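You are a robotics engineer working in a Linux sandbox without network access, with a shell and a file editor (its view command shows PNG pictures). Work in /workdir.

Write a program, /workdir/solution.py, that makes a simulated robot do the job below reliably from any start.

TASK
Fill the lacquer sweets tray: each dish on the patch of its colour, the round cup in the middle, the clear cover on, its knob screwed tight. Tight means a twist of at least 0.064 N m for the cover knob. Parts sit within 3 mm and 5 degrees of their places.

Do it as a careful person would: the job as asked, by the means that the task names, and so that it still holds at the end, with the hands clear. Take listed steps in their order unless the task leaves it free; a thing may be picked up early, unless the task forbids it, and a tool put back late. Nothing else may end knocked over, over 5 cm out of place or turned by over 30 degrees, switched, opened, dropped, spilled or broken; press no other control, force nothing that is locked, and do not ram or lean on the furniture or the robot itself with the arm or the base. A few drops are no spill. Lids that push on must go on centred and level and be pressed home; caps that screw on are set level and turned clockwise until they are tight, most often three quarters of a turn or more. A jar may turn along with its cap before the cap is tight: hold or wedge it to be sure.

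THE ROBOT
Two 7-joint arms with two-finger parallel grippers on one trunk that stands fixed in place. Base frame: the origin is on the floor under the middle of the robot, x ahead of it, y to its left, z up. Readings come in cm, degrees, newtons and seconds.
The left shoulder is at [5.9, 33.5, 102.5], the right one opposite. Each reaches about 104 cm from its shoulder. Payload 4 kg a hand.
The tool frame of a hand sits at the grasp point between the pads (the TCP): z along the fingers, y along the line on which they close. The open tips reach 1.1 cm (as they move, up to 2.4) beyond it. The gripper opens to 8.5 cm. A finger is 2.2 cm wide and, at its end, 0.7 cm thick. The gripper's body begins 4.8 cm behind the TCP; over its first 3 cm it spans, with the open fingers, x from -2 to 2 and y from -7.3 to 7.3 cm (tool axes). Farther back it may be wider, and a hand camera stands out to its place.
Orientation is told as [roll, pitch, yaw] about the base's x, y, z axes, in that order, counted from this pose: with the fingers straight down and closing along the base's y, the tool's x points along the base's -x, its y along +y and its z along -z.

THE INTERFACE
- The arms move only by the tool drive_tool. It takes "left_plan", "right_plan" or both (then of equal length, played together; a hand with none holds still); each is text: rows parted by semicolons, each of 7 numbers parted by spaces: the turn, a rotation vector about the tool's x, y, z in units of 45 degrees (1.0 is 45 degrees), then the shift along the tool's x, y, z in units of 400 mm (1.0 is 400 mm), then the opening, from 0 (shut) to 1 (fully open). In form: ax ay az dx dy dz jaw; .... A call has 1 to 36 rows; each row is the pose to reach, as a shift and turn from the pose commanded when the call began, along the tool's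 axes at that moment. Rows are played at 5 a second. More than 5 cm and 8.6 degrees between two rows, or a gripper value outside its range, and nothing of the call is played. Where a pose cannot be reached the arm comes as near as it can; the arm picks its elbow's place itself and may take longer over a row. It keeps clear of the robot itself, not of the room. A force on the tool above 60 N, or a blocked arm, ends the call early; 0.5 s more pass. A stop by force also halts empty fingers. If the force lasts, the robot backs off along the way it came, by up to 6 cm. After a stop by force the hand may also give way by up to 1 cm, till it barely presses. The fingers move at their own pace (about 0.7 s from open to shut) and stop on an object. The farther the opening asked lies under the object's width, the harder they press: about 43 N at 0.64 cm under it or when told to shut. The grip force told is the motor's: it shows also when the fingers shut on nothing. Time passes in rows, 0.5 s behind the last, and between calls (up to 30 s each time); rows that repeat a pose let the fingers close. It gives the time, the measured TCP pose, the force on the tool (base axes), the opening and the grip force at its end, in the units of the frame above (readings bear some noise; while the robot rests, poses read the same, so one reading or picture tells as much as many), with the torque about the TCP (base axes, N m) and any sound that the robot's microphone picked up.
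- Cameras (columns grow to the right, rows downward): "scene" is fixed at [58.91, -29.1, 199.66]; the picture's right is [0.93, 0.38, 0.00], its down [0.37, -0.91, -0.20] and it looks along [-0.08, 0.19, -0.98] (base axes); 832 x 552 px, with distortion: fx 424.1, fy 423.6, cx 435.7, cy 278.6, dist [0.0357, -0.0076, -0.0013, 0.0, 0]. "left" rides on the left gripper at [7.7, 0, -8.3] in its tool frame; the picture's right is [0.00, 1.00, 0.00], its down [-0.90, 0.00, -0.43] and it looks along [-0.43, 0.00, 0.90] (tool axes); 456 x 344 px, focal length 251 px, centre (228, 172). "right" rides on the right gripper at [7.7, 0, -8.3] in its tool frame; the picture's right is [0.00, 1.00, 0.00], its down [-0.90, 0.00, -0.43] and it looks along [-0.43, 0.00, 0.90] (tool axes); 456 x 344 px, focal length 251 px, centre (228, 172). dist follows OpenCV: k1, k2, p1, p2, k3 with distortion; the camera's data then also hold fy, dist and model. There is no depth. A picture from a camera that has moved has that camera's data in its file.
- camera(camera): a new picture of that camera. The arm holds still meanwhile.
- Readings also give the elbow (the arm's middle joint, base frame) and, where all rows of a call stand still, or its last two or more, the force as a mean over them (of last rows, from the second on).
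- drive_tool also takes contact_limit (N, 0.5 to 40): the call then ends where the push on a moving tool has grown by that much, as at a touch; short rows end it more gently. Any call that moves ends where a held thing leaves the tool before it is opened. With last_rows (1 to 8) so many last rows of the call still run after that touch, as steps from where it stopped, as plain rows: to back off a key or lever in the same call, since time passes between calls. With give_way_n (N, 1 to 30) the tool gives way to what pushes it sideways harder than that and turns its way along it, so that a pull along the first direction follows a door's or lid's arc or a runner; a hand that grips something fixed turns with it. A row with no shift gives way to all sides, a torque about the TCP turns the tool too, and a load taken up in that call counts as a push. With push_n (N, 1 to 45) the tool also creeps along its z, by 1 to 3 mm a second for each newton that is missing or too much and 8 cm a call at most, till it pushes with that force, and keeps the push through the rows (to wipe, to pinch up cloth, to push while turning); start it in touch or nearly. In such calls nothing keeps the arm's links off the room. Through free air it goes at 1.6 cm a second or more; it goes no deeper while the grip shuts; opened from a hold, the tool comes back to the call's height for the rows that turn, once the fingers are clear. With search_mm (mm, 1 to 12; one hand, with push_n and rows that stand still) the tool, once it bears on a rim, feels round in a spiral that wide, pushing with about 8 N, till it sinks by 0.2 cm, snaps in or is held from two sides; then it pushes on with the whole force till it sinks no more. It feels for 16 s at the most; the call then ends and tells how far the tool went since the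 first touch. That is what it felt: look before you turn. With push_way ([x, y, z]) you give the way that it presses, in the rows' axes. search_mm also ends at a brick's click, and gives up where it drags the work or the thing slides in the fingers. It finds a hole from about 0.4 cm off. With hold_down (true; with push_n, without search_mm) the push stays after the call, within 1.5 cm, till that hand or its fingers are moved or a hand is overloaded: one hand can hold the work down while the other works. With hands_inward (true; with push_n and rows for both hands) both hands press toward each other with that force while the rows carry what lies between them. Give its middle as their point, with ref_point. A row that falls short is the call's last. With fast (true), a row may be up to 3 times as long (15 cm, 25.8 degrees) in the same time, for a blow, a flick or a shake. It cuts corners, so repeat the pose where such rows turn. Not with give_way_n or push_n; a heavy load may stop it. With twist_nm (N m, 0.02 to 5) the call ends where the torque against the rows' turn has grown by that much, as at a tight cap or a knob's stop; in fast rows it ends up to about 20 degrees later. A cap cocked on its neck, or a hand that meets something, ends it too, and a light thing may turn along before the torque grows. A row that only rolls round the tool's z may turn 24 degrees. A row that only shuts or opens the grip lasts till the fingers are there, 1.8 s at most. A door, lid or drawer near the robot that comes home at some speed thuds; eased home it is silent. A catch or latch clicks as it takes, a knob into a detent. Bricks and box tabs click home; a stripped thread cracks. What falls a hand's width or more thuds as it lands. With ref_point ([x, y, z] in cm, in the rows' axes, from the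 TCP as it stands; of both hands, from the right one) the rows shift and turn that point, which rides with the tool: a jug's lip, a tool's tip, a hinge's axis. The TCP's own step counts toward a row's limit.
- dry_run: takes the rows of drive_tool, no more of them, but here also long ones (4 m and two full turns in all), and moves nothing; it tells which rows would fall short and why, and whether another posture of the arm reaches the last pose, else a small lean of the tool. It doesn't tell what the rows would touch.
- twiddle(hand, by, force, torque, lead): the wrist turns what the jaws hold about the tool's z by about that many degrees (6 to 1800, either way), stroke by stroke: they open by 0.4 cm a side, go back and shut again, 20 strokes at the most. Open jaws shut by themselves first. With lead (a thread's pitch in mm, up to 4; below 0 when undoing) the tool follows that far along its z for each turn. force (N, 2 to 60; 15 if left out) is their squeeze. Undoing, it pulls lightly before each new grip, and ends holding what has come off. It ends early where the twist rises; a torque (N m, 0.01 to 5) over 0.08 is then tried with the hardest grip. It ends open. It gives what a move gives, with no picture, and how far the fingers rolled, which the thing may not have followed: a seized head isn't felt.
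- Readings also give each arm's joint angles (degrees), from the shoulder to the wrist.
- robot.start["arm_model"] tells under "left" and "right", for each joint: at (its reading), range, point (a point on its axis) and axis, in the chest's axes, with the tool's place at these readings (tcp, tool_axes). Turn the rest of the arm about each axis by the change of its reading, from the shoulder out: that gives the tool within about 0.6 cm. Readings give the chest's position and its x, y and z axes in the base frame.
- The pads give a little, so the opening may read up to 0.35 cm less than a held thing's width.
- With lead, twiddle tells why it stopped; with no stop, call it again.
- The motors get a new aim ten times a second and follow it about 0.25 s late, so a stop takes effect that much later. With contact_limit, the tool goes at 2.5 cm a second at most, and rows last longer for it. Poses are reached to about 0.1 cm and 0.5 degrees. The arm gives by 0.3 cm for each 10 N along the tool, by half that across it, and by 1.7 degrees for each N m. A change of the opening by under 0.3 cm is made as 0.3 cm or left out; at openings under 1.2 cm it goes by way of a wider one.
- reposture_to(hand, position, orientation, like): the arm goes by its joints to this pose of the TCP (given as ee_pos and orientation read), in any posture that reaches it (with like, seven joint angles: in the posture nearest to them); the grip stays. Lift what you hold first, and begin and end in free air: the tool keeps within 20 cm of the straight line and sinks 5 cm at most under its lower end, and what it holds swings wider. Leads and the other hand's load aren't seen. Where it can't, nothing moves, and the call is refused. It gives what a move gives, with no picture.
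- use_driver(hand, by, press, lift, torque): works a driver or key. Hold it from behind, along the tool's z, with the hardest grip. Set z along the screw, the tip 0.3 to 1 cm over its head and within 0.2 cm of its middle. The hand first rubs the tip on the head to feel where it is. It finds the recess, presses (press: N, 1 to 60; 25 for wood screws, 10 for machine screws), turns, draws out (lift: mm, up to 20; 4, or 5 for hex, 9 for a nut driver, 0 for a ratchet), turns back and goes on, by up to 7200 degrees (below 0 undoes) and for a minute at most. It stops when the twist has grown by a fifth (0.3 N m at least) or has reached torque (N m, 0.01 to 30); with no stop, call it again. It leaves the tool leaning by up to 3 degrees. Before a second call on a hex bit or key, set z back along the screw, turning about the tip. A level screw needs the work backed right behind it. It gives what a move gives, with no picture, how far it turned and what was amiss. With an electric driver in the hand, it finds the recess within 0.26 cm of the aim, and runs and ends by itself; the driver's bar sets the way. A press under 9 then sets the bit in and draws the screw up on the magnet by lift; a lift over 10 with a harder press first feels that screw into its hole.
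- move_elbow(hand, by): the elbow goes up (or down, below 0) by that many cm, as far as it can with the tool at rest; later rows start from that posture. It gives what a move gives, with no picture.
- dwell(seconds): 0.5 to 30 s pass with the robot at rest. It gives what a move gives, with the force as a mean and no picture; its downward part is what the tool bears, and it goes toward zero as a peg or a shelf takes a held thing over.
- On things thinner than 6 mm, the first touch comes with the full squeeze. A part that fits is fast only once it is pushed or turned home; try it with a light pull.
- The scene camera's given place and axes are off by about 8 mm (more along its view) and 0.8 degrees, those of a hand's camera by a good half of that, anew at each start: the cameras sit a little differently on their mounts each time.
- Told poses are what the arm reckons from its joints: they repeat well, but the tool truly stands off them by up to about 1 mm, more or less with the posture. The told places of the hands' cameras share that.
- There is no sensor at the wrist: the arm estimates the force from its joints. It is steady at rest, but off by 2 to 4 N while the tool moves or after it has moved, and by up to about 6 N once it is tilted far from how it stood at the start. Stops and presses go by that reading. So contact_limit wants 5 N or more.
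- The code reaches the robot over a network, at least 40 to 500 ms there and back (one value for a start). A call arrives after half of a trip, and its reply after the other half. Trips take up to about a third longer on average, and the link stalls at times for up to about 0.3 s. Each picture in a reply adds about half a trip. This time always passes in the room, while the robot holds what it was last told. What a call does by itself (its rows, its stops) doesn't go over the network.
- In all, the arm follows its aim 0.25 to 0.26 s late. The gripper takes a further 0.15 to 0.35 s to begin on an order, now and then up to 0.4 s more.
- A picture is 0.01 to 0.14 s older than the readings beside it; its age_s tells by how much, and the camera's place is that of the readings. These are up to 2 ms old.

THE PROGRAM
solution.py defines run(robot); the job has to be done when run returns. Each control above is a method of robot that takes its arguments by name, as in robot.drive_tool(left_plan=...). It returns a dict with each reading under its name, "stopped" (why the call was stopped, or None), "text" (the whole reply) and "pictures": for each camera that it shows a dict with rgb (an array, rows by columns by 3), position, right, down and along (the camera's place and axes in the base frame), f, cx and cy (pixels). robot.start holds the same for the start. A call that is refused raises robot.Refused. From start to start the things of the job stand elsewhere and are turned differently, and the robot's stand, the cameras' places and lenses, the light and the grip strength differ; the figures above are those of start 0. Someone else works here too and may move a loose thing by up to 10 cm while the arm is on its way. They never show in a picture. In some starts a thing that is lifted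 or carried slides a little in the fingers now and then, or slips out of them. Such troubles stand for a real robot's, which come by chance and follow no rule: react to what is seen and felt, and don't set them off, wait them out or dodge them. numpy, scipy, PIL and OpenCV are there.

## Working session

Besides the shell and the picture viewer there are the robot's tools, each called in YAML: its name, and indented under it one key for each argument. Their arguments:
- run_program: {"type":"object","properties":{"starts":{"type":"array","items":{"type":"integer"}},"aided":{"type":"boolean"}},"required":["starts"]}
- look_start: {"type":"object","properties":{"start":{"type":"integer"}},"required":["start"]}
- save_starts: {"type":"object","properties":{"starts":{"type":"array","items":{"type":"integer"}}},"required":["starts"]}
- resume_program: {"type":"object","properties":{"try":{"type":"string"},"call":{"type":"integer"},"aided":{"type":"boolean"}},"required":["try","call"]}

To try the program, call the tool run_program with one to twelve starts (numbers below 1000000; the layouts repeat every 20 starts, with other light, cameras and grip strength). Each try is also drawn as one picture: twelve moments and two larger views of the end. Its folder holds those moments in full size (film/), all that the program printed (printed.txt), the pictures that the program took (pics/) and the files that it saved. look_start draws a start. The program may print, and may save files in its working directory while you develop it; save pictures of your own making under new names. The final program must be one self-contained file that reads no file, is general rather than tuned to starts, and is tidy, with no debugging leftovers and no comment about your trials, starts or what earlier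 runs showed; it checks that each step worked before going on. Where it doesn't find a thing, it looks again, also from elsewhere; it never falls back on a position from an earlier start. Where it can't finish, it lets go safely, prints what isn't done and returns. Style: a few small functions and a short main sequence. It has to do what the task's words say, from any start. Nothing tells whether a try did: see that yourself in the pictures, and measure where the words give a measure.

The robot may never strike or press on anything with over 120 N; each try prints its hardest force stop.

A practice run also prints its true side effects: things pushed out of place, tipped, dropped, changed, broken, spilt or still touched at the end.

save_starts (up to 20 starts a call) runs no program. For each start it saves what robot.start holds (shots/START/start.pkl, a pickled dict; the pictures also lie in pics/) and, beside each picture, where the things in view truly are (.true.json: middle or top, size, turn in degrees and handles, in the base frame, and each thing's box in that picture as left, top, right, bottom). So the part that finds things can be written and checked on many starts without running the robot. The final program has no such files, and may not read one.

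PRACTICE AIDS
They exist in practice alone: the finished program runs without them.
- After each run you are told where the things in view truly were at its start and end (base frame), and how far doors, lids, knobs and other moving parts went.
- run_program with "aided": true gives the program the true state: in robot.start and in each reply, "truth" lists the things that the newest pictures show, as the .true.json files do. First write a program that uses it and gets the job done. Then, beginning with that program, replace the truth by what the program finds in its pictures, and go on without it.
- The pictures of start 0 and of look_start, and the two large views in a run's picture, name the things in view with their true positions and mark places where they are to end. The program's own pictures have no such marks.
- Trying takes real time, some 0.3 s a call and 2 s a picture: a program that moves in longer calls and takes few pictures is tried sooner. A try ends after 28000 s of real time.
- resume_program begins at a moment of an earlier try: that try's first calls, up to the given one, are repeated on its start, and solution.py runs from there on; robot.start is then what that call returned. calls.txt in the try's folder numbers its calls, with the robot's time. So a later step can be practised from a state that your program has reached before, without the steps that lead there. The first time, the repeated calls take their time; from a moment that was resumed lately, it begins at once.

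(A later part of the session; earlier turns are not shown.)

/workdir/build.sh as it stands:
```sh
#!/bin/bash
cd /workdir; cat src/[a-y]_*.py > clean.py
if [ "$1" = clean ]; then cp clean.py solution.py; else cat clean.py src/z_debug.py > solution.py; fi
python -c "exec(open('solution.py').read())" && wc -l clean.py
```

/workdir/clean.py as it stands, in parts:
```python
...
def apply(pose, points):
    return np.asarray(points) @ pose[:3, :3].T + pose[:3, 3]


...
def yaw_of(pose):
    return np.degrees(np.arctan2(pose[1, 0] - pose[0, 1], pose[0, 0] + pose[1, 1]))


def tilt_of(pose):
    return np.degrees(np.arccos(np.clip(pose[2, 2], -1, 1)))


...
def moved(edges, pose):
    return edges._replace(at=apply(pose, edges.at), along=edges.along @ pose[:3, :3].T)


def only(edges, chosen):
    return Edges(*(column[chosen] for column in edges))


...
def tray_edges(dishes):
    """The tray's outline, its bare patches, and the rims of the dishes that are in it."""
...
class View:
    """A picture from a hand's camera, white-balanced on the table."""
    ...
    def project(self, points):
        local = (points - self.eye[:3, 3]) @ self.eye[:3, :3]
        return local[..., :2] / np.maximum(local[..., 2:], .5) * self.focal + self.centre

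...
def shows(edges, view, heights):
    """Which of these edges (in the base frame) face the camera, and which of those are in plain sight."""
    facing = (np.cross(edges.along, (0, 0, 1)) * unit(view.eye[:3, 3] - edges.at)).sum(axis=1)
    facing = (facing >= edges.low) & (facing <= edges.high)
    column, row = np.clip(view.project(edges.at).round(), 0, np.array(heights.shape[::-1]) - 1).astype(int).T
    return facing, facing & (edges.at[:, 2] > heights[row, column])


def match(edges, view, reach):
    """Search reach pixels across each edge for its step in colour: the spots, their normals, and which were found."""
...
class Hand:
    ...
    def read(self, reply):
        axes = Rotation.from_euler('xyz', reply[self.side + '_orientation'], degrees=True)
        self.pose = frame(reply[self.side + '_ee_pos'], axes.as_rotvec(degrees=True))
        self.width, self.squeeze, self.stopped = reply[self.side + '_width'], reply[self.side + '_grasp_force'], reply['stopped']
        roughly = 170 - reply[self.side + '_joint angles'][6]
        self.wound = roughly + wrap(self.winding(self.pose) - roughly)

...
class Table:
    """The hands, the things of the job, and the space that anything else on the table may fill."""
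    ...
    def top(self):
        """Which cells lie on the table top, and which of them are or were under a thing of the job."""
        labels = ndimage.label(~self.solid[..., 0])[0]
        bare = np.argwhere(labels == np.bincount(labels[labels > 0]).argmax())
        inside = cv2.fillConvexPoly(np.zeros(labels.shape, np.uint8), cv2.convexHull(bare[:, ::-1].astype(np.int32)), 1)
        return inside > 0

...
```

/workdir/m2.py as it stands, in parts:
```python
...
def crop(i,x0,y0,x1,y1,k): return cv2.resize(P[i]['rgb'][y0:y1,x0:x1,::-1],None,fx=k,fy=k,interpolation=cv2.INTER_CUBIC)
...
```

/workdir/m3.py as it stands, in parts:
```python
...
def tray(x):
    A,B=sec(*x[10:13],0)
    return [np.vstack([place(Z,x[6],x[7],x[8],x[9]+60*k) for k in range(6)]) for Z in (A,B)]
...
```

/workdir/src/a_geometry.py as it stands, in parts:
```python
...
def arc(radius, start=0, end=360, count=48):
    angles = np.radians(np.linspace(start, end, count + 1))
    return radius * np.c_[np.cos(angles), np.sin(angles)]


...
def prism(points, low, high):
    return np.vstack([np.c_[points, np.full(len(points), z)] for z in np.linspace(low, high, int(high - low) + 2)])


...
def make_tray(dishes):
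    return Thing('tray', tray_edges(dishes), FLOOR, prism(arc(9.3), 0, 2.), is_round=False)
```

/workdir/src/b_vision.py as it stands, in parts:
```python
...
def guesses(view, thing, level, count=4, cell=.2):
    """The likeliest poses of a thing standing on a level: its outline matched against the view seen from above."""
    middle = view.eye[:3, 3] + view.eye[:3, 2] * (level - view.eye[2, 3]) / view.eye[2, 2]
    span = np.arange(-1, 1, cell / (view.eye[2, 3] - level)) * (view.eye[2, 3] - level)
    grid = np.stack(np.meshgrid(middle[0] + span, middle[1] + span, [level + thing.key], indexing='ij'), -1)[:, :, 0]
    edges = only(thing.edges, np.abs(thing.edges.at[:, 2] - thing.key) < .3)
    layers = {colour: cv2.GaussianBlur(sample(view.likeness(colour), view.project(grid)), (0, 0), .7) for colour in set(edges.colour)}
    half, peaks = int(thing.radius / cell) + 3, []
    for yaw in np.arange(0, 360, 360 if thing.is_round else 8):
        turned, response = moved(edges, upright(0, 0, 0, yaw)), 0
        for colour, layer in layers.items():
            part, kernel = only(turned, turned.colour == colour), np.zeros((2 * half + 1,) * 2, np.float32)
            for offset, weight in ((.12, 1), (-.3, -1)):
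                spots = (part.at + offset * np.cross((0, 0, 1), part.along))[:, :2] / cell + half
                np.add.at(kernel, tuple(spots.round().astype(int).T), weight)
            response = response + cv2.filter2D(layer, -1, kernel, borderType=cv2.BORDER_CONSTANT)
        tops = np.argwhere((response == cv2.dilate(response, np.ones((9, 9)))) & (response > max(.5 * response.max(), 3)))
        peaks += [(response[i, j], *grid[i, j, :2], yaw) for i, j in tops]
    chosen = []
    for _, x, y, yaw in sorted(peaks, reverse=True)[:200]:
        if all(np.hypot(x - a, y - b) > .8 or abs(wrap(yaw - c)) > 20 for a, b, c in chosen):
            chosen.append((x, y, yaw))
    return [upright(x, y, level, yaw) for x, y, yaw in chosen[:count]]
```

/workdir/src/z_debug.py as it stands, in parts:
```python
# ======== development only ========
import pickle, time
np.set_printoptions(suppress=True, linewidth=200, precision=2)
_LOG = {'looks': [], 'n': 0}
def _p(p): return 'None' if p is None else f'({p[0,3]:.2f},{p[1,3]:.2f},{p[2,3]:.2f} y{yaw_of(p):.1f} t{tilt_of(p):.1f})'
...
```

run_program:
  starts: [4,1]
  aided: true

```text
start 4: the program crashed; ended at 0 s after 0 calls; force stops 0; side effects: none; picture: runs/010_start4/film.png
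truly, at the start (base frame, cm): lacquer sweets tray middle [60.7, 12.6, 83.0], turned -89.0 degrees; red sweets dish middle [68.0, 28.5, 83.5], turned -2.0 degrees; yellow sweets dish middle [54.4, 44.2, 83.5], turned 65.0 degrees; green sweets dish middle [69.2, -3.5, 83.5], turned 180.0 degrees; pink sweets dish middle [55.5, 29.5, 83.5], turned 33.0 degrees; blue sweets dish middle [68.8, 41.5, 83.5], turned 131.0 degrees; purple sweets dish middle [54.0, -5.1, 83.5], turned -111.0 degrees; round sweets cup middle [66.9, -12.0, 84.2], turned 136.0 degrees; clear tray cover middle [57.6, -35.0, 85.0], turned 131.0 degrees; cover knob middle [58.2, -14.7, 83.5], turned -75.0 degrees; pestle middle [78.0, 25.0, 90.0], turned -90.0 degrees
truly, at the end (base frame, cm): lacquer sweets tray middle [60.7, 12.6, 83.0], turned -89.0 degrees; red sweets dish middle [68.0, 28.5, 83.5], turned -2.0 degrees; yellow sweets dish middle [54.4, 44.2, 83.5], turned 65.0 degrees; green sweets dish middle [69.2, -3.5, 83.5], turned 180.0 degrees; pink sweets dish middle [55.5, 29.5, 83.5], turned 33.0 degrees; blue sweets dish middle [68.8, 41.5, 83.5], turned 131.0 degrees; purple sweets dish middle [54.0, -5.1, 83.5], turned -111.0 degrees; round sweets cup middle [66.9, -12.0, 84.2], turned 136.0 degrees; clear tray cover middle [57.6, -35.0, 85.0], turned 131.0 degrees; cover knob middle [58.2, -14.7, 83.5], turned -75.0 degrees; pestle middle [78.0, 25.0, 90.0], turned -90.0 degrees
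cpu 0.12945662800000002 calls 0 looks 0
tray None
red dish None
yellow dish None
green dish None
pink dish None
blue dish None
purple dish None
cup None
cover None
knob None
Traceback (most recent call last):
  File "solution.py", line 724, in run
    try: _run(_Robot(robot))
         ~~~~^^^^^^^^^^^^^^^
  File "solution.py", line 666, in run
    survey(table)
    ~~~~~~^^^^^^^
  File "solution.py", line 638, in survey
    if not any(table.spot(view, table.tray, .4) for view in first):
           ~~~^^^^^^^^^^^^^^^^^^^^^^^^^^^^^^^^^^^^^^^^^^^^^^^^^^^^
  File "solution.py", line 638, in <genexpr>
    if not any(table.spot(view, table.tray, .4) for view in first):
               ~~~~~~~~~~^^^^^^^^^^^^^^^^^^^^^^
  File "solution.py", line 522, in spot
    pose, score = self.search(view, thing)
                  ~~~~~~~~~~~^^^^^^^^^^^^^
  File "solution.py", line 693, in _dsearch
    r = _search(self, view, thing); print(f'     search {thing.name} {_p(r[0])} {r[1]:.2f}'); return r
  File "solution.py", line 517, in search
    results += [self.refit(view, thing, guess, heights) for guess in guesses(view, thing, TABLE)]
                                                                     ~~~~~~~^^^^^^^^^^^^^^^^^^^^
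  File "solution.py", line 326, in guesses
    np.add.at(kernel, tuple(spots.round().astype(int).T), weight)
    ~~~~~~~~~^^^^^^^^^^^^^^^^^^^^^^^^^^^^^^^^^^^^^^^^^^^^^^^^^^^^
IndexError: index 99 is out of bounds for axis 0 with size 99

start 1: the program crashed; ended at 0 s after 0 calls; force stops 0; side effects: none; picture: runs/010_start1/film.png
truly, at the start (base frame, cm): lacquer sweets tray middle [46.0, 6.8, 83.0], turned -88.0 degrees; red sweets dish middle [48.4, 25.6, 83.5], turned -85.0 degrees; yellow sweets dish middle [40.8, 39.7, 83.5], turned 34.0 degrees; green sweets dish middle [50.5, -9.5, 83.5], turned -73.0 degrees; pink sweets dish middle [37.8, 24.5, 83.5], turned 91.0 degrees; blue sweets dish middle [60.7, 32.0, 83.5], turned 0.0 degrees; purple sweets dish middle [39.4, -12.5, 83.5], turned -105.0 degrees; round sweets cup middle [51.6, -20.2, 84.2], turned 159.0 degrees; clear tray cover middle [44.3, -36.8, 85.0], turned 10.0 degrees; cover knob middle [37.8, -20.8, 83.5], turned -152.0 degrees; pestle middle [63.0, 20.0, 90.0], turned -90.0 degrees; mint bunch middle [67.3, -12.0, 83.6], turned -90.0 degrees; perilla bunch middle [67.3, -18.5, 83.6], turned -90.0 degrees; sponge middle [65.0, -33.0, 83.6]; stone mortar middle [68.0, 8.0, 86.3], turned -90.0 degrees; juice glass middle [65.0, 42.0, 86.0], turned -82.0 degrees
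truly, at the end (base frame, cm): lacquer sweets tray middle [46.0, 6.8, 83.0], turned -88.0 degrees; red sweets dish middle [48.4, 25.6, 83.5], turned -85.0 degrees; yellow sweets dish middle [40.8, 39.7, 83.5], turned 34.0 degrees; green sweets dish middle [50.5, -9.5, 83.5], turned -73.0 degrees; pink sweets dish middle [37.8, 24.5, 83.5], turned 91.0 degrees; blue sweets dish middle [60.7, 32.0, 83.5], turned 0.0 degrees; purple sweets dish middle [39.4, -12.5, 83.5], turned -105.0 degrees; round sweets cup middle [51.6, -20.2, 84.2], turned 159.0 degrees; clear tray cover middle [44.3, -36.8, 85.0], turned 10.0 degrees; cover knob middle [37.8, -20.8, 83.5], turned -152.0 degrees; pestle middle [63.0, 20.0, 90.0], turned -90.0 degrees; mint bunch middle [67.3, -12.0, 83.6], turned -90.0 degrees; perilla bunch middle [67.3, -18.5, 83.6], turned -90.0 degrees; sponge middle [65.0, -33.0, 83.6]; stone mortar middle [68.0, 8.0, 86.3], turned -90.0 degrees; juice glass middle [65.0, 42.0, 86.0], turned -82.0 degrees
cpu 0.145963575 calls 0 looks 0
tray None
red dish None
yellow dish None
green dish None
pink dish None
blue dish None
purple dish None
cup None
cover None
knob None
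Traceback (most recent call last):
  File "solution.py", line 724, in run
    try: _run(_Robot(robot))
         ~~~~^^^^^^^^^^^^^^^
  File "solution.py", line 666, in run
    survey(table)
    ~~~~~~^^^^^^^
  File "solution.py", line 638, in survey
    if not any(table.spot(view, table.tray, .4) for view in first):
           ~~~^^^^^^^^^^^^^^^^^^^^^^^^^^^^^^^^^^^^^^^^^^^^^^^^^^^^
  File "solution.py", line 638, in <genexpr>
    if not any(table.spot(view, table.tray, .4) for view in first):
               ~~~~~~~~~~^^^^^^^^^^^^^^^^^^^^^^
  File "solution.py", line 522, in spot
    pose, score = self.search(view, thing)
                  ~~~~~~~~~~~^^^^^^^^^^^^^
  File "solution.py", line 693, in _dsearch
    r = _search(self, view, thing); print(f'     search {thing.name} {_p(r[0])} {r[1]:.2f}'); return r
  File "solution.py", line 517, in search
    results += [self.refit(view, thing, guess, heights) for guess in guesses(view, thing, TABLE)]
                                                                     ~~~~~~~^^^^^^^^^^^^^^^^^^^^
  File "solution.py", line 326, in guesses
    np.add.at(kernel, tuple(spots.round().astype(int).T), weight)
    ~~~~~~~~~^^^^^^^^^^^^^^^^^^^^^^^^^^^^^^^^^^^^^^^^^^^^^^^^^^^^
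IndexError: index 99 is out of bounds for axis 0 with size 99
```

```bash
cd /workdir; sed -i 's/half, peaks = int(thing.radius \/ cell) + 3, \[\]/half, peaks = int(thing.radius \/ cell) + 6, []/' src/b_vision.py; sed -i 's/prism(arc(9.3), 0, 2.), is_round/prism(arc(9.5), 0, 2.), is_round/' src/a_geometry.py; ./build.sh; wc -l src/*
```

```text
666 clean.py
  185 src/a_geometry.py
  149 src/b_vision.py
  106 src/c_hand.py
   92 src/d_table.py
  129 src/e_travel.py
    5 src/f_job.py
   63 src/z_debug.py
  729 total
```

run_program:
  starts: [4,1]
  aided: true

```text
start 4: the program ran to its end; ended at 68 s after 33 calls; force stops 0; side effects: none; picture: runs/011_start4/film.png
truly, at the start (base frame, cm): lacquer sweets tray middle [60.7, 12.6, 83.0], turned -89.0 degrees; red sweets dish middle [68.0, 28.5, 83.5], turned -2.0 degrees; yellow sweets dish middle [54.4, 44.2, 83.5], turned 65.0 degrees; green sweets dish middle [69.2, -3.5, 83.5], turned 180.0 degrees; pink sweets dish middle [55.5, 29.5, 83.5], turned 33.0 degrees; blue sweets dish middle [68.8, 41.5, 83.5], turned 131.0 degrees; purple sweets dish middle [54.0, -5.1, 83.5], turned -111.0 degrees; round sweets cup middle [66.9, -12.0, 84.2], turned 136.0 degrees; clear tray cover middle [57.6, -35.0, 85.0], turned 131.0 degrees; cover knob middle [58.2, -14.7, 83.5], turned -75.0 degrees; pestle middle [78.0, 25.0, 90.0], turned -90.0 degrees
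truly, at the end (base frame, cm): lacquer sweets tray middle [60.7, 12.6, 83.0], turned -89.0 degrees; red sweets dish middle [68.0, 28.5, 83.5], turned -2.0 degrees; yellow sweets dish middle [54.4, 44.2, 83.5], turned 65.0 degrees; green sweets dish middle [69.2, -3.5, 83.5], turned 180.0 degrees; pink sweets dish middle [55.5, 29.5, 83.5], turned 33.0 degrees; blue sweets dish middle [68.8, 41.5, 83.5], turned 131.0 degrees; purple sweets dish middle [54.0, -5.1, 83.5], turned -111.0 degrees; round sweets cup middle [66.9, -12.0, 84.2], turned 136.0 degrees; clear tray cover middle [57.6, -35.0, 85.0], turned 131.0 degrees; cover knob middle [58.2, -14.7, 83.5], turned -75.0 degrees
0 y131.9 t0.0) 0.33
     search green dish (54.09,22.21,82.00 y46.2 t0.0) 0.03
     search green dish (69.27,-3.86,82.00 y-92.5 t0.0) 0.82
     search green dish (73.41,-28.23,82.00 y120.0 t0.0) 0.03
     search green dish (77.94,-28.52,82.00 y176.0 t0.0) 0.03
     search pink dish (55.42,29.44,82.00 y122.2 t0.0) 0.73
     search pink dish (55.30,29.33,82.00 y122.7 t0.0) 0.76
     search pink dish (55.44,29.44,82.00 y123.1 t0.0) 0.74
     search pink dish (53.05,10.56,82.00 y-178.3 t0.0) 0.24
     search pink dish None 0.00
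     search pink dish None 0.00
     search blue dish (68.44,41.51,82.00 y-138.5 t0.0) 0.98
     search blue dish (68.50,41.15,82.00 y-139.1 t0.0) 0.96
     search blue dish (65.49,41.18,82.00 y-128.0 t0.0) 0.00
     search blue dish (56.19,4.87,82.00 y123.0 t0.0) 0.27
     search blue dish None 0.00
     search blue dish None 0.00
     search purple dish (54.05,-5.16,82.00 y-21.3 t0.0) 0.72
     search purple dish None 0.00
     search purple dish None 0.00
     search purple dish (54.13,-5.24,82.00 y-21.6 t0.0) 0.92
     search purple dish None 0.00
     search purple dish None 0.00
     search cup (66.82,-11.85,82.00 y0.0 t0.0) 0.48
     search cup (49.57,46.97,82.00 y0.0 t0.0) 0.06
     search cup (60.49,80.38,82.00 y0.0 t0.0) 0.03
     search cup (66.84,-12.23,82.00 y0.0 t0.0) 0.85
     search cup (49.81,-12.10,82.00 y0.0 t0.0) 0.09
     search cup (57.62,-36.03,82.00 y0.0 t0.0) 0.08
     search cover (61.79,1.55,82.00 y0.0 t0.0) 0.14
     search cover (28.53,47.50,82.00 y0.0 t0.0) 0.06
     search cover (37.75,73.76,82.00 y0.0 t0.0) 0.05
     search cover (57.46,-35.04,82.00 y0.0 t0.0) 0.74
     search cover (57.54,-34.99,82.00 y0.0 t0.0) 0.71
     search cover (57.62,-35.15,82.00 y0.0 t0.0) 0.79
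     search knob (34.51,54.06,82.00 y0.0 t0.0) 0.24
     search knob (37.69,6.39,82.00 y0.0 t0.0) 0.28
     search knob (40.54,22.34,82.00 y0.0 t0.0) 0.19
     search knob (58.25,-14.87,82.00 y0.0 t0.0) 0.94
     search knob (58.29,-14.79,82.00 y0.0 t0.0) 0.94
     search knob (80.50,-46.46,82.00 y0.0 t0.0) 0.16
cpu 20.741752799 calls 33 looks 14
tray (60.75,12.54,82.00 y1.2 t0.0)
red dish (67.81,28.34,82.00 y88.7 t0.0)
yellow dish (54.48,43.94,82.00 y154.5 t0.0)
green dish (69.27,-3.86,82.00 y-92.5 t0.0)
pink dish (55.30,29.33,82.00 y122.7 t0.0)
blue dish (68.44,41.51,82.00 y-138.5 t0.0)
purple dish (54.13,-5.24,82.00 y-21.6 t0.0)
cup (66.84,-12.23,82.00 y0.0 t0.0)
cover (57.62,-35.15,82.00 y0.0 t0.0)
knob (58.29,-14.79,82.00 y0.0 t0.0)

start 1: the program ran to its end; ended at 65 s after 33 calls; force stops 0; side effects: none; picture: runs/011_start1/film.png
truly, at the start (base frame, cm): lacquer sweets tray middle [46.0, 6.8, 83.0], turned -88.0 degrees; red sweets dish middle [48.4, 25.6, 83.5], turned -85.0 degrees; yellow sweets dish middle [40.8, 39.7, 83.5], turned 34.0 degrees; green sweets dish middle [50.5, -9.5, 83.5], turned -73.0 degrees; pink sweets dish middle [37.8, 24.5, 83.5], turned 91.0 degrees; blue sweets dish middle [60.7, 32.0, 83.5], turned 0.0 degrees; purple sweets dish middle [39.4, -12.5, 83.5], turned -105.0 degrees; round sweets cup middle [51.6, -20.2, 84.2], turned 159.0 degrees; clear tray cover middle [44.3, -36.8, 85.0], turned 10.0 degrees; cover knob middle [37.8, -20.8, 83.5], turned -152.0 degrees; pestle middle [63.0, 20.0, 90.0], turned -90.0 degrees; mint bunch middle [67.3, -12.0, 83.6], turned -90.0 degrees; perilla bunch middle [67.3, -18.5, 83.6], turned -90.0 degrees; sponge middle [65.0, -33.0, 83.6]; stone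 mortar middle [68.0, 8.0, 86.3], turned -90.0 degrees; juice glass middle [65.0, 42.0, 86.0], turned -82.0 degrees
truly, at the end (base frame, cm): lacquer sweets tray middle [46.0, 6.8, 83.0], turned -88.0 degrees; red sweets dish middle [48.4, 25.6, 83.5], turned -85.0 degrees; yellow sweets dish middle [40.8, 39.7, 83.5], turned 34.0 degrees; green sweets dish middle [50.5, -9.5, 83.5], turned -73.0 degrees; pink sweets dish middle [37.8, 24.5, 83.5], turned 91.0 degrees; blue sweets dish middle [60.7, 32.0, 83.5], turned 0.0 degrees; purple sweets dish middle [39.4, -12.5, 83.5], turned -105.0 degrees; round sweets cup middle [51.6, -20.2, 84.2], turned 159.0 degrees; clear tray cover middle [44.3, -36.8, 85.0], turned 10.0 degrees; cover knob middle [37.8, -20.8, 83.5], turned -152.0 degrees; lime middle [63.0, -42.0, 84.0], turned -80.0 degrees; juice glass middle [65.0, 42.0, 86.0], turned -82.0 degrees; tea cup middle [63.0, 50.0, 84.1], turned -86.0 degrees; tea cup middle [63.0, 57.0, 84.1], turned -98.0 degrees; sponge middle [65.0, -33.0, 83.6]; pestle middle [63.0, 20.0, 90.0], turned -90.0 degrees
truly, parts that move: citrus press ram slides from 0 (shut) to 70 (open) mm: 0 at the start, 0 to 0 on the way, 0 at the end
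0 y110.4 t0.0) 0.21
     search green dish None 0.00
     search green dish (50.45,-9.32,82.00 y17.5 t0.0) 0.80
     search green dish (50.29,-9.48,82.00 y18.2 t0.0) 0.88
     search green dish (64.59,-31.92,82.00 y-39.4 t0.0) 0.30
     search pink dish (37.93,24.49,82.00 y-179.6 t0.0) 0.85
     search pink dish (37.90,24.58,82.00 y-179.9 t0.0) 0.71
     search pink dish (37.87,24.42,82.00 y-179.8 t0.0) 0.74
     search pink dish (40.47,3.65,82.80 y-175.3 t0.0) 0.22
     search pink dish None 0.00
     search pink dish None 0.00
     search blue dish (60.63,31.90,82.00 y89.8 t0.0) 0.79
     search blue dish (60.87,31.97,82.00 y89.6 t0.0) 0.93
     search blue dish (60.73,32.00,82.00 y91.4 t0.0) 0.81
     search blue dish (42.05,-0.61,82.00 y122.8 t0.0) 0.29
     search blue dish None 0.00
     search blue dish None 0.00
     search purple dish (49.57,1.17,82.80 y-58.5 t0.0) 0.23
     search purple dish None 0.00
     search purple dish None 0.00
     search purple dish (39.45,-12.50,82.00 y-14.4 t0.0) 0.95
     search purple dish (39.30,-12.68,82.00 y-14.3 t0.0) 0.97
     search purple dish None 0.00
     search cup (78.96,19.50,82.00 y0.0 t0.0) 0.09
     search cup (49.18,24.98,82.00 y0.0 t0.0) 0.19
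     search cup (69.23,54.67,82.00 y0.0 t0.0) 0.35
     search cup (51.70,-20.00,82.00 y0.0 t0.0) 0.85
     search cup (51.60,-20.13,82.00 y0.0 t0.0) 0.90
     search cup (51.23,-19.98,82.00 y0.0 t0.0) 0.59
     search cover (46.64,-4.34,82.00 y0.0 t0.0) 0.10
     search cover (36.32,11.56,82.00 y0.0 t0.0) 0.14
     search cover (20.84,52.06,82.00 y0.0 t0.0) 0.04
     search cover (44.66,-36.67,82.00 y0.0 t0.0) 0.72
     search cover (44.54,-36.83,82.00 y0.0 t0.0) 0.88
     search cover (44.24,-36.66,82.00 y0.0 t0.0) 0.91
     search knob (28.94,46.25,82.00 y0.0 t0.0) 0.22
     search knob (30.21,57.99,82.00 y0.0 t0.0) 0.23
     search knob (29.04,73.54,82.00 y0.0 t0.0) 0.24
     search knob (37.91,-20.90,82.00 y0.0 t0.0) 0.98
     search knob (37.65,-20.99,82.00 y0.0 t0.0) 0.78
     search knob (28.69,-40.37,82.00 y0.0 t0.0) 0.17
cpu 21.606410544000003 calls 33 looks 14
tray (46.05,6.83,82.00 y2.3 t0.0)
red dish (48.52,25.45,82.00 y5.3 t0.0)
yellow dish (40.90,39.62,82.00 y124.1 t0.0)
green dish (50.29,-9.48,82.00 y18.2 t0.0)
pink dish (37.93,24.49,82.00 y-179.6 t0.0)
blue dish (60.87,31.97,82.00 y89.6 t0.0)
purple dish (39.30,-12.68,82.00 y-14.3 t0.0)
cup (51.60,-20.13,82.00 y0.0 t0.0)
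cover (44.24,-36.66,82.00 y0.0 t0.0)
knob (37.91,-20.90,82.00 y0.0 t0.0)
```

```bash
cd /workdir; grep -v "search [a-su-z]" runs/011_start4/printed.txt | head -64 | cut -c1-200
python - <<'E'
s=open('src/z_debug.py').read()
s=s.replace("import pickle, time\n","import pickle, time, builtins\n_F = []\ndef _say(*a):\n    if not _F: _F.append(open('debug.txt', 'w'))\n    builtins.print(*a, file=_F[0], flush=True)\n")
s=s.replace("print(","_say(").replace("builtins._say(","builtins.print(")
s=s.replace("_LOG = {","def print(*a):\n    builtins.print(*a); _say('!!', *a)\n_LOG = {")
open('src/z_debug.py','w').write(s)
E
cat > dev.py <<'E'
import pickle,glob,sys,json
exec(open('/workdir/clean.py').read())
np.set_printoptions(suppress=True,linewidth=200,precision=2)
def load(run): return pickle.load(open(sorted(glob.glob(f'/workdir/runs/{run}*'))[0]+'/log.pkl','rb'))
class FakeRobot:
    def __init__(s,start): s.start=start
def P(p): return 'None' if p is None else f'({p[0,3]:.2f},{p[1,3]:.2f},{p[2,3]:.2f} y{yaw_of(p):.1f} t{tilt_of(p):.1f})'
def state(L,n):
    k=[x for x in L['looks'] if x['n']==n][0]
    t=Table(FakeRobot(L['start']))
    for x in t.things: x.pose,x.rest=k['poses'][x.name],k['rests'][x.name]
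    t.tray.edges=tray_edges(t.dishes)
    return t,View(k['pic'],k['width'],L['mounts'][k['side']=='right']),k
def overlay(v,k,items,z=3,crop=None):
    im=cv2.resize(k['pic']['rgb'][...,::-1].copy(),None,fx=z,fy=z,interpolation=cv2.INTER_CUBIC)
    for thing,pose,H in items:
        e=moved(thing.edges,pose); f,s=shows(e,v,H); e2=only(e,s)
        if not s.any(): continue
        sp,nm,ok=match(e2,v,2.); pr=v.project(e2.at); d=np.abs(((pr-sp)*nm).sum(1))
        pix=v.focal/norm(pose[:3,3]-v.eye[:3,3])
        for p,o,dd in zip(pr,ok,d): cv2.circle(im,tuple((((p+.5)*z-.5)*4).round().astype(int)),5,(0,255,0) if o and dd<max(.9,.07*pix) else (0,200,255) if o else (0,0,255),-1,cv2.LINE_AA,2)
    if crop: im=im[crop[1]*z:crop[3]*z,crop[0]*z:crop[2]*z]
    return im
E
cat > hm.py <<'E'
from dev import *
ims=[]
for r in sys.argv[1:]:
    L=load(r); t=Table(FakeRobot(L['start'])); t.solid=L['solid']
    h=(np.logical_and.accumulate(t.solid,axis=2)&t.top()[...,None]).sum(2)
    im=cv2.applyColorMap((h*11).astype(np.uint8),cv2.COLORMAP_JET); im[h==0]=230; im[~t.top()]=60
    im=cv2.resize(im,None,fx=6,fy=6,interpolation=cv2.INTER_NEAREST)
    for x in t.things:
        if L['poses'][x.name] is not None:
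            for p in apply(L['poses'][x.name],x.body): cv2.circle(im,(int((p[1]+80.5)*6),int((p[0]-9.5)*6)),1,(0,0,0))
    ims.append(im[::-1,::-1])
cv2.imwrite('v/s.png',np.vstack(ims))
E
python hm.py 011_start4 011_start1
```

```text
     search tray (60.10,12.39,82.00 y1.4 t0.0) 0.90
> calibrate left
  1 t5.6 r n17 (40.04,-44.05,107.97 y-32.3 t0.1) w15 j7 165.4 jaw 8.5 0.0 F[-0.3, 1.3, -0.2] Tz -0.08   ["right joints allow a turn about the tool's z of: [340.0, -10.0]"]
  2 t8.8 l n13 (60.15,12.37,100.92 y-11.1 t0.1) w10 j7 141.5 jaw 8.5 0.0 F[-0.9, 0.5, -1.8] Tz 0.01   ["left joints allow a turn about the tool's z of: [40.0, -350.0]"]
  3 LOOK left
     search tray (60.28,12.47,82.00 y1.4 t0.0) 0.97
  4 t10.7 l n5 (60.23,12.49,94.09 y-11.0 t0.1) w10 j7 137.6 jaw 8.5 0.1 F[-0.7, 0.7, -0.4] Tz -0.14   ["left joints allow a turn about the tool's z of: [40.0, -360.0]"]
  5 LOOK left
     search tray (60.27,12.55,82.00 y1.4 t0.0) 0.43
  6 t15.1 l n14 (60.28,12.56,94.02 y79.5 t0.0) w100 j7 53.5 jaw 8.5 0.0 F[-0.9, 0.3, -0.6] Tz -0.16   ["left joints allow a turn about the tool's z of: [130.0, -280.0]"]
  7 LOOK left
     search tray (60.43,12.12,82.00 y1.4 t0.0) 0.45
  8 t19.5 l n14 (60.44,12.08,94.04 y168.6 t0.4) w190 j7 -27.6 jaw 8.5 0.1 F[-1.0, -0.2, -1.4] Tz -0.03   ["left joints allow a turn about the tool's z of: [220.0, -190.0]"]
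  9 LOOK left
     search tray (60.86,12.29,82.00 y1.3 t0.0) 0.42
  10 t22.1 l n5 (60.78,12.30,100.95 y168.9 t0.1) w190 j7 -25.2 jaw 8.5 0.0 F[1.0, -0.2, 0.1] Tz 0.0   ["left joints allow a turn about the tool's z of: [210.0, -170.0]"]
  11 LOOK left
     search tray (60.86,12.36,82.00 y1.3 t0.0) 0.82
   mount [-0.3   0.26 -0.14] [-0.15  0.64 -0.12] tray (60.56,12.42,82.00 y1.6 t0.0) True
  12 t26.0 l n15 (54.05,23.95,103.96 y119.0 t0.1) w130 j7 26.7 jaw 8.5 0.0 F[1.1, 0.9, -2.2] Tz 0.13   ["left joints allow a turn about the tool's z of: [170.0, -230.0]"]
  13 LOOK left
  14 t30.8 l n20 (39.91,44.01,108.02 y70.4 t0.3) w53 j7 101.7 jaw 8.5 0.1 F[2.0, -0.3, -0.7] Tz -0.12   ["left joints allow a turn about the tool's z of: [110.0, -300.0]"]
  15 t32.7 l n6 (39.91,43.92,107.97 y32.5 t0.4) w15 j7 129.6 jaw 8.5 0.1 F[-0.3, 2.3, -1.0] Tz 0.01   ["left joints allow a turn about the tool's z of: [70.0, -340.0]"]
  16 LOOK left
> calibrate right
  17 t37.5 r n20 (53.93,1.98,101.82 y17.8 t0.2) w19 j7 152.6 jaw 8.5 0.0 F[1.4, -0.3, 0.1] Tz 0.06   ["right joints allow a turn about the tool's z of: [360.0, -30.0]"]
  18 t39.1 r n5 (56.06,8.84,101.02 y30.3 t0.2) w10 j7 164.8 jaw 8.5 0.0 F[1.2, -0.4, 2.5] Tz -0.07   ["right joints allow a turn about the tool's z of: [350.0, -10.0]"]
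  19 LOOK right
     search tray (60.67,12.84,82.00 y1.4 t0.0) 0.48
  20 t42.2 r n6 (58.94,11.40,93.93 y30.3 t0.4) w10 j7 166.8 jaw 8.5 0.1 F[1.1, 0.4, 1.3] Tz -0.14   ["right joints allow a turn about the tool's z of: [350.0, -10.0]"]
  21 LOOK right
     search tray (60.65,12.81,82.00 y1.4 t0.0) 0.34
  22 t46.6 r n14 (58.97,11.32,93.99 y-59.7 t0.1) w100 j7 78.0 jaw 8.5 0.1 F[-0.3, 0.3, -0.4] Tz -0.2   ["right joints allow a turn about the tool's z of: [260.0, -100.0]"]
  23 LOOK right
     search tray (61.02,12.78,82.00 y1.4 t0.0) 0.35
  24 t51.1 r n14 (59.07,11.16,94.03 y-149.8 t0.4) w190 j7 -10.6 jaw 8.5 0.0 F[0.4, 0.9, 0.6] Tz 0.14   ["right joints allow a turn about the tool's z of: [170.0, -190.0]"]
  25 LOOK right
     search tray (60.98,12.40,82.00 y1.3 t0.0) 0.35
  26 t54.1 r n6 (56.48,8.65,101.00 y-149.7 t0.1) w190 j7 -10.6 jaw 8.5 0.1 F[0.5, 0.0, -0.5] Tz -0.11   ["right joints allow a turn about the tool's z of: [170.0, -190.0]"]
  27 LOOK right
     search tray (61.07,12.49,82.00 y1.4 t0.0) 0.37
   mount [-0.23  0.08  0.86] [ 0.25 -0.08  0.2 ] tray (60.75,12.54,82.00 y1.2 t0.0) True
  28 t60.0 r n20 (53.87,-24.00,103.98 y-133.8 t0.3) w145 j7 32.1 jaw 8.5 0.1 F[0.2, 0.7, 1.0] Tz -0.05   ["right joints allow a turn about the tool's z of: [260.0, -190.0]"]
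  29 t61.2 r n3 (53.89,-24.01,103.99 y-119.0 t0.2) w130 j7 45.8 jaw 8.5 0.0 F[2.0, 1.8, -1.1] Tz -0.06   ["right joints allow a turn about the tool's z of: [270.0, -170.0]"]
  30 LOOK right
  31 t66.1 r n20 (39.97,-44.02,107.93 y-70.4 t0.1) w53 j7 126.8 jaw 8.5 0.0 F[1.9, 0.4, 1.6] Tz -0.09   ["right joints allow a turn about the tool's z of: [300.0, -50.0]"]
  32 t68.0 r n6 (39.94,-44.02,107.94 y-32.2 t0.4) w15 j7 165.2 jaw 8.5 0.0 F[0.1, -0.2, 2.7] Tz -0.25   ["right joints allow a turn about the tool's z of: [340.0, -10.0]"]
  33 LOOK right
cpu 20.741752799 calls 33 looks 14
tray (60.75,12.54,82.00 y1.2 t0.0)
red dish (67.81,28.34,82.00 y88.7 t0.0)
yellow dish (54.48,43.94,82.00 y154.5 t0.0)
green dish (69.27,-3.86,82.00 y-92.5 t0.0)
pink dish (55.30,29.33,82.00 y122.7 t0.0)
blue dish (68.44,41.51,82.00 y-138.5 t0.0)
purple dish (54.13,-5.24,82.00 y-21.6 t0.0)
cup (66.84,-12.23,82.00 y0.0 t0.0)
cover (57.62,-35.15,82.00 y0.0 t0.0)
knob (58.29,-14.79,82.00 y0.0 t0.0)
```

View /workdir/v/s.png

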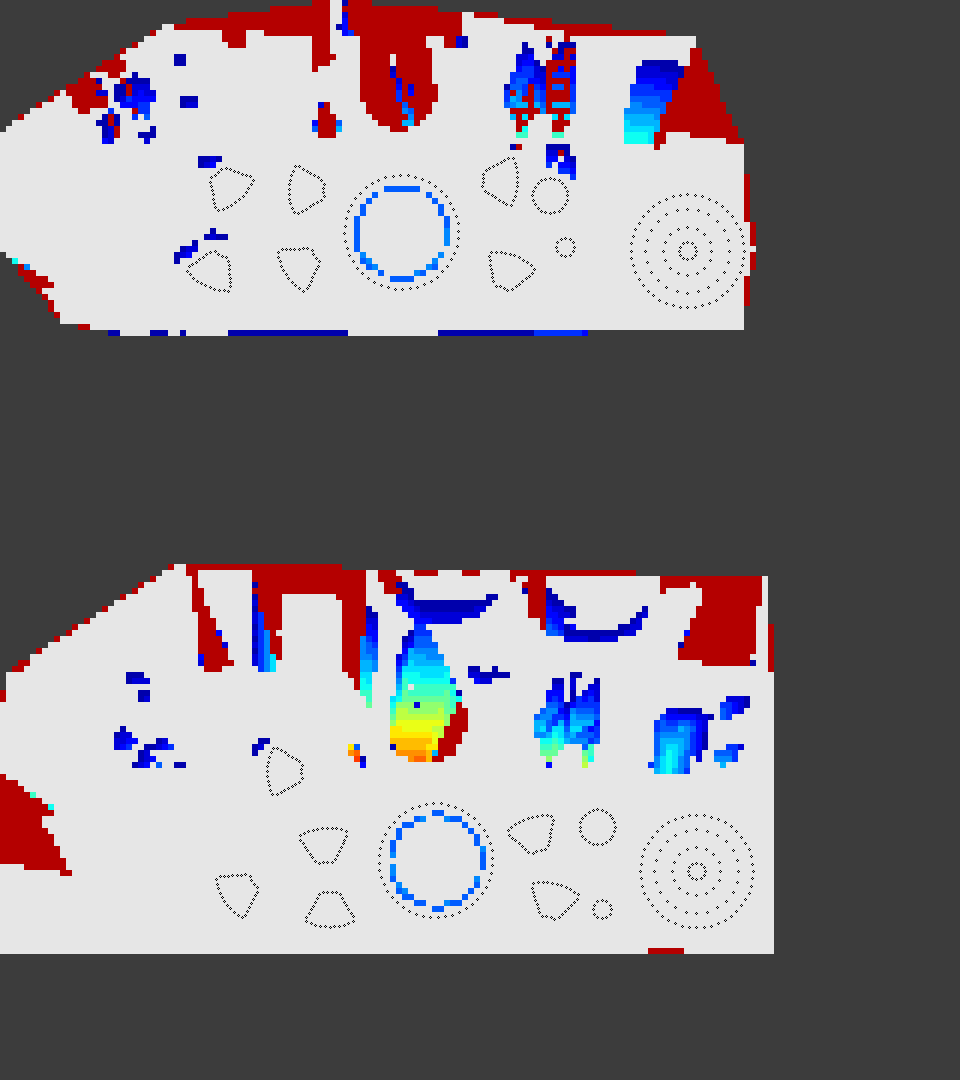

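```bash
cd /workdir; cat > t3.py <<'E'
from dev import *
L=load('011_start1'); ims=[]
for k in L['looks']:
    t,v,k=state(L,k['n'])
    bare=(v.value>.62)&(v.chroma<.13)
    im=k['pic']['rgb'][...,::-1].copy(); im[bare]=im[bare]*np.array([.6,1,.6])
    for p in v.project(prism(arc(2,count=8)+(63,20),82,98)): cv2.circle(im,tuple(p.round().astype(int)),1,(0,0,255))
    ims.append(im)
ims=ims[:12]
cv2.imwrite('v/s.png',np.vstack([np.hstack(ims[i:i+4]) for i in range(0,12,4)]))
E
python t3.py
```

```text
(no output)
```

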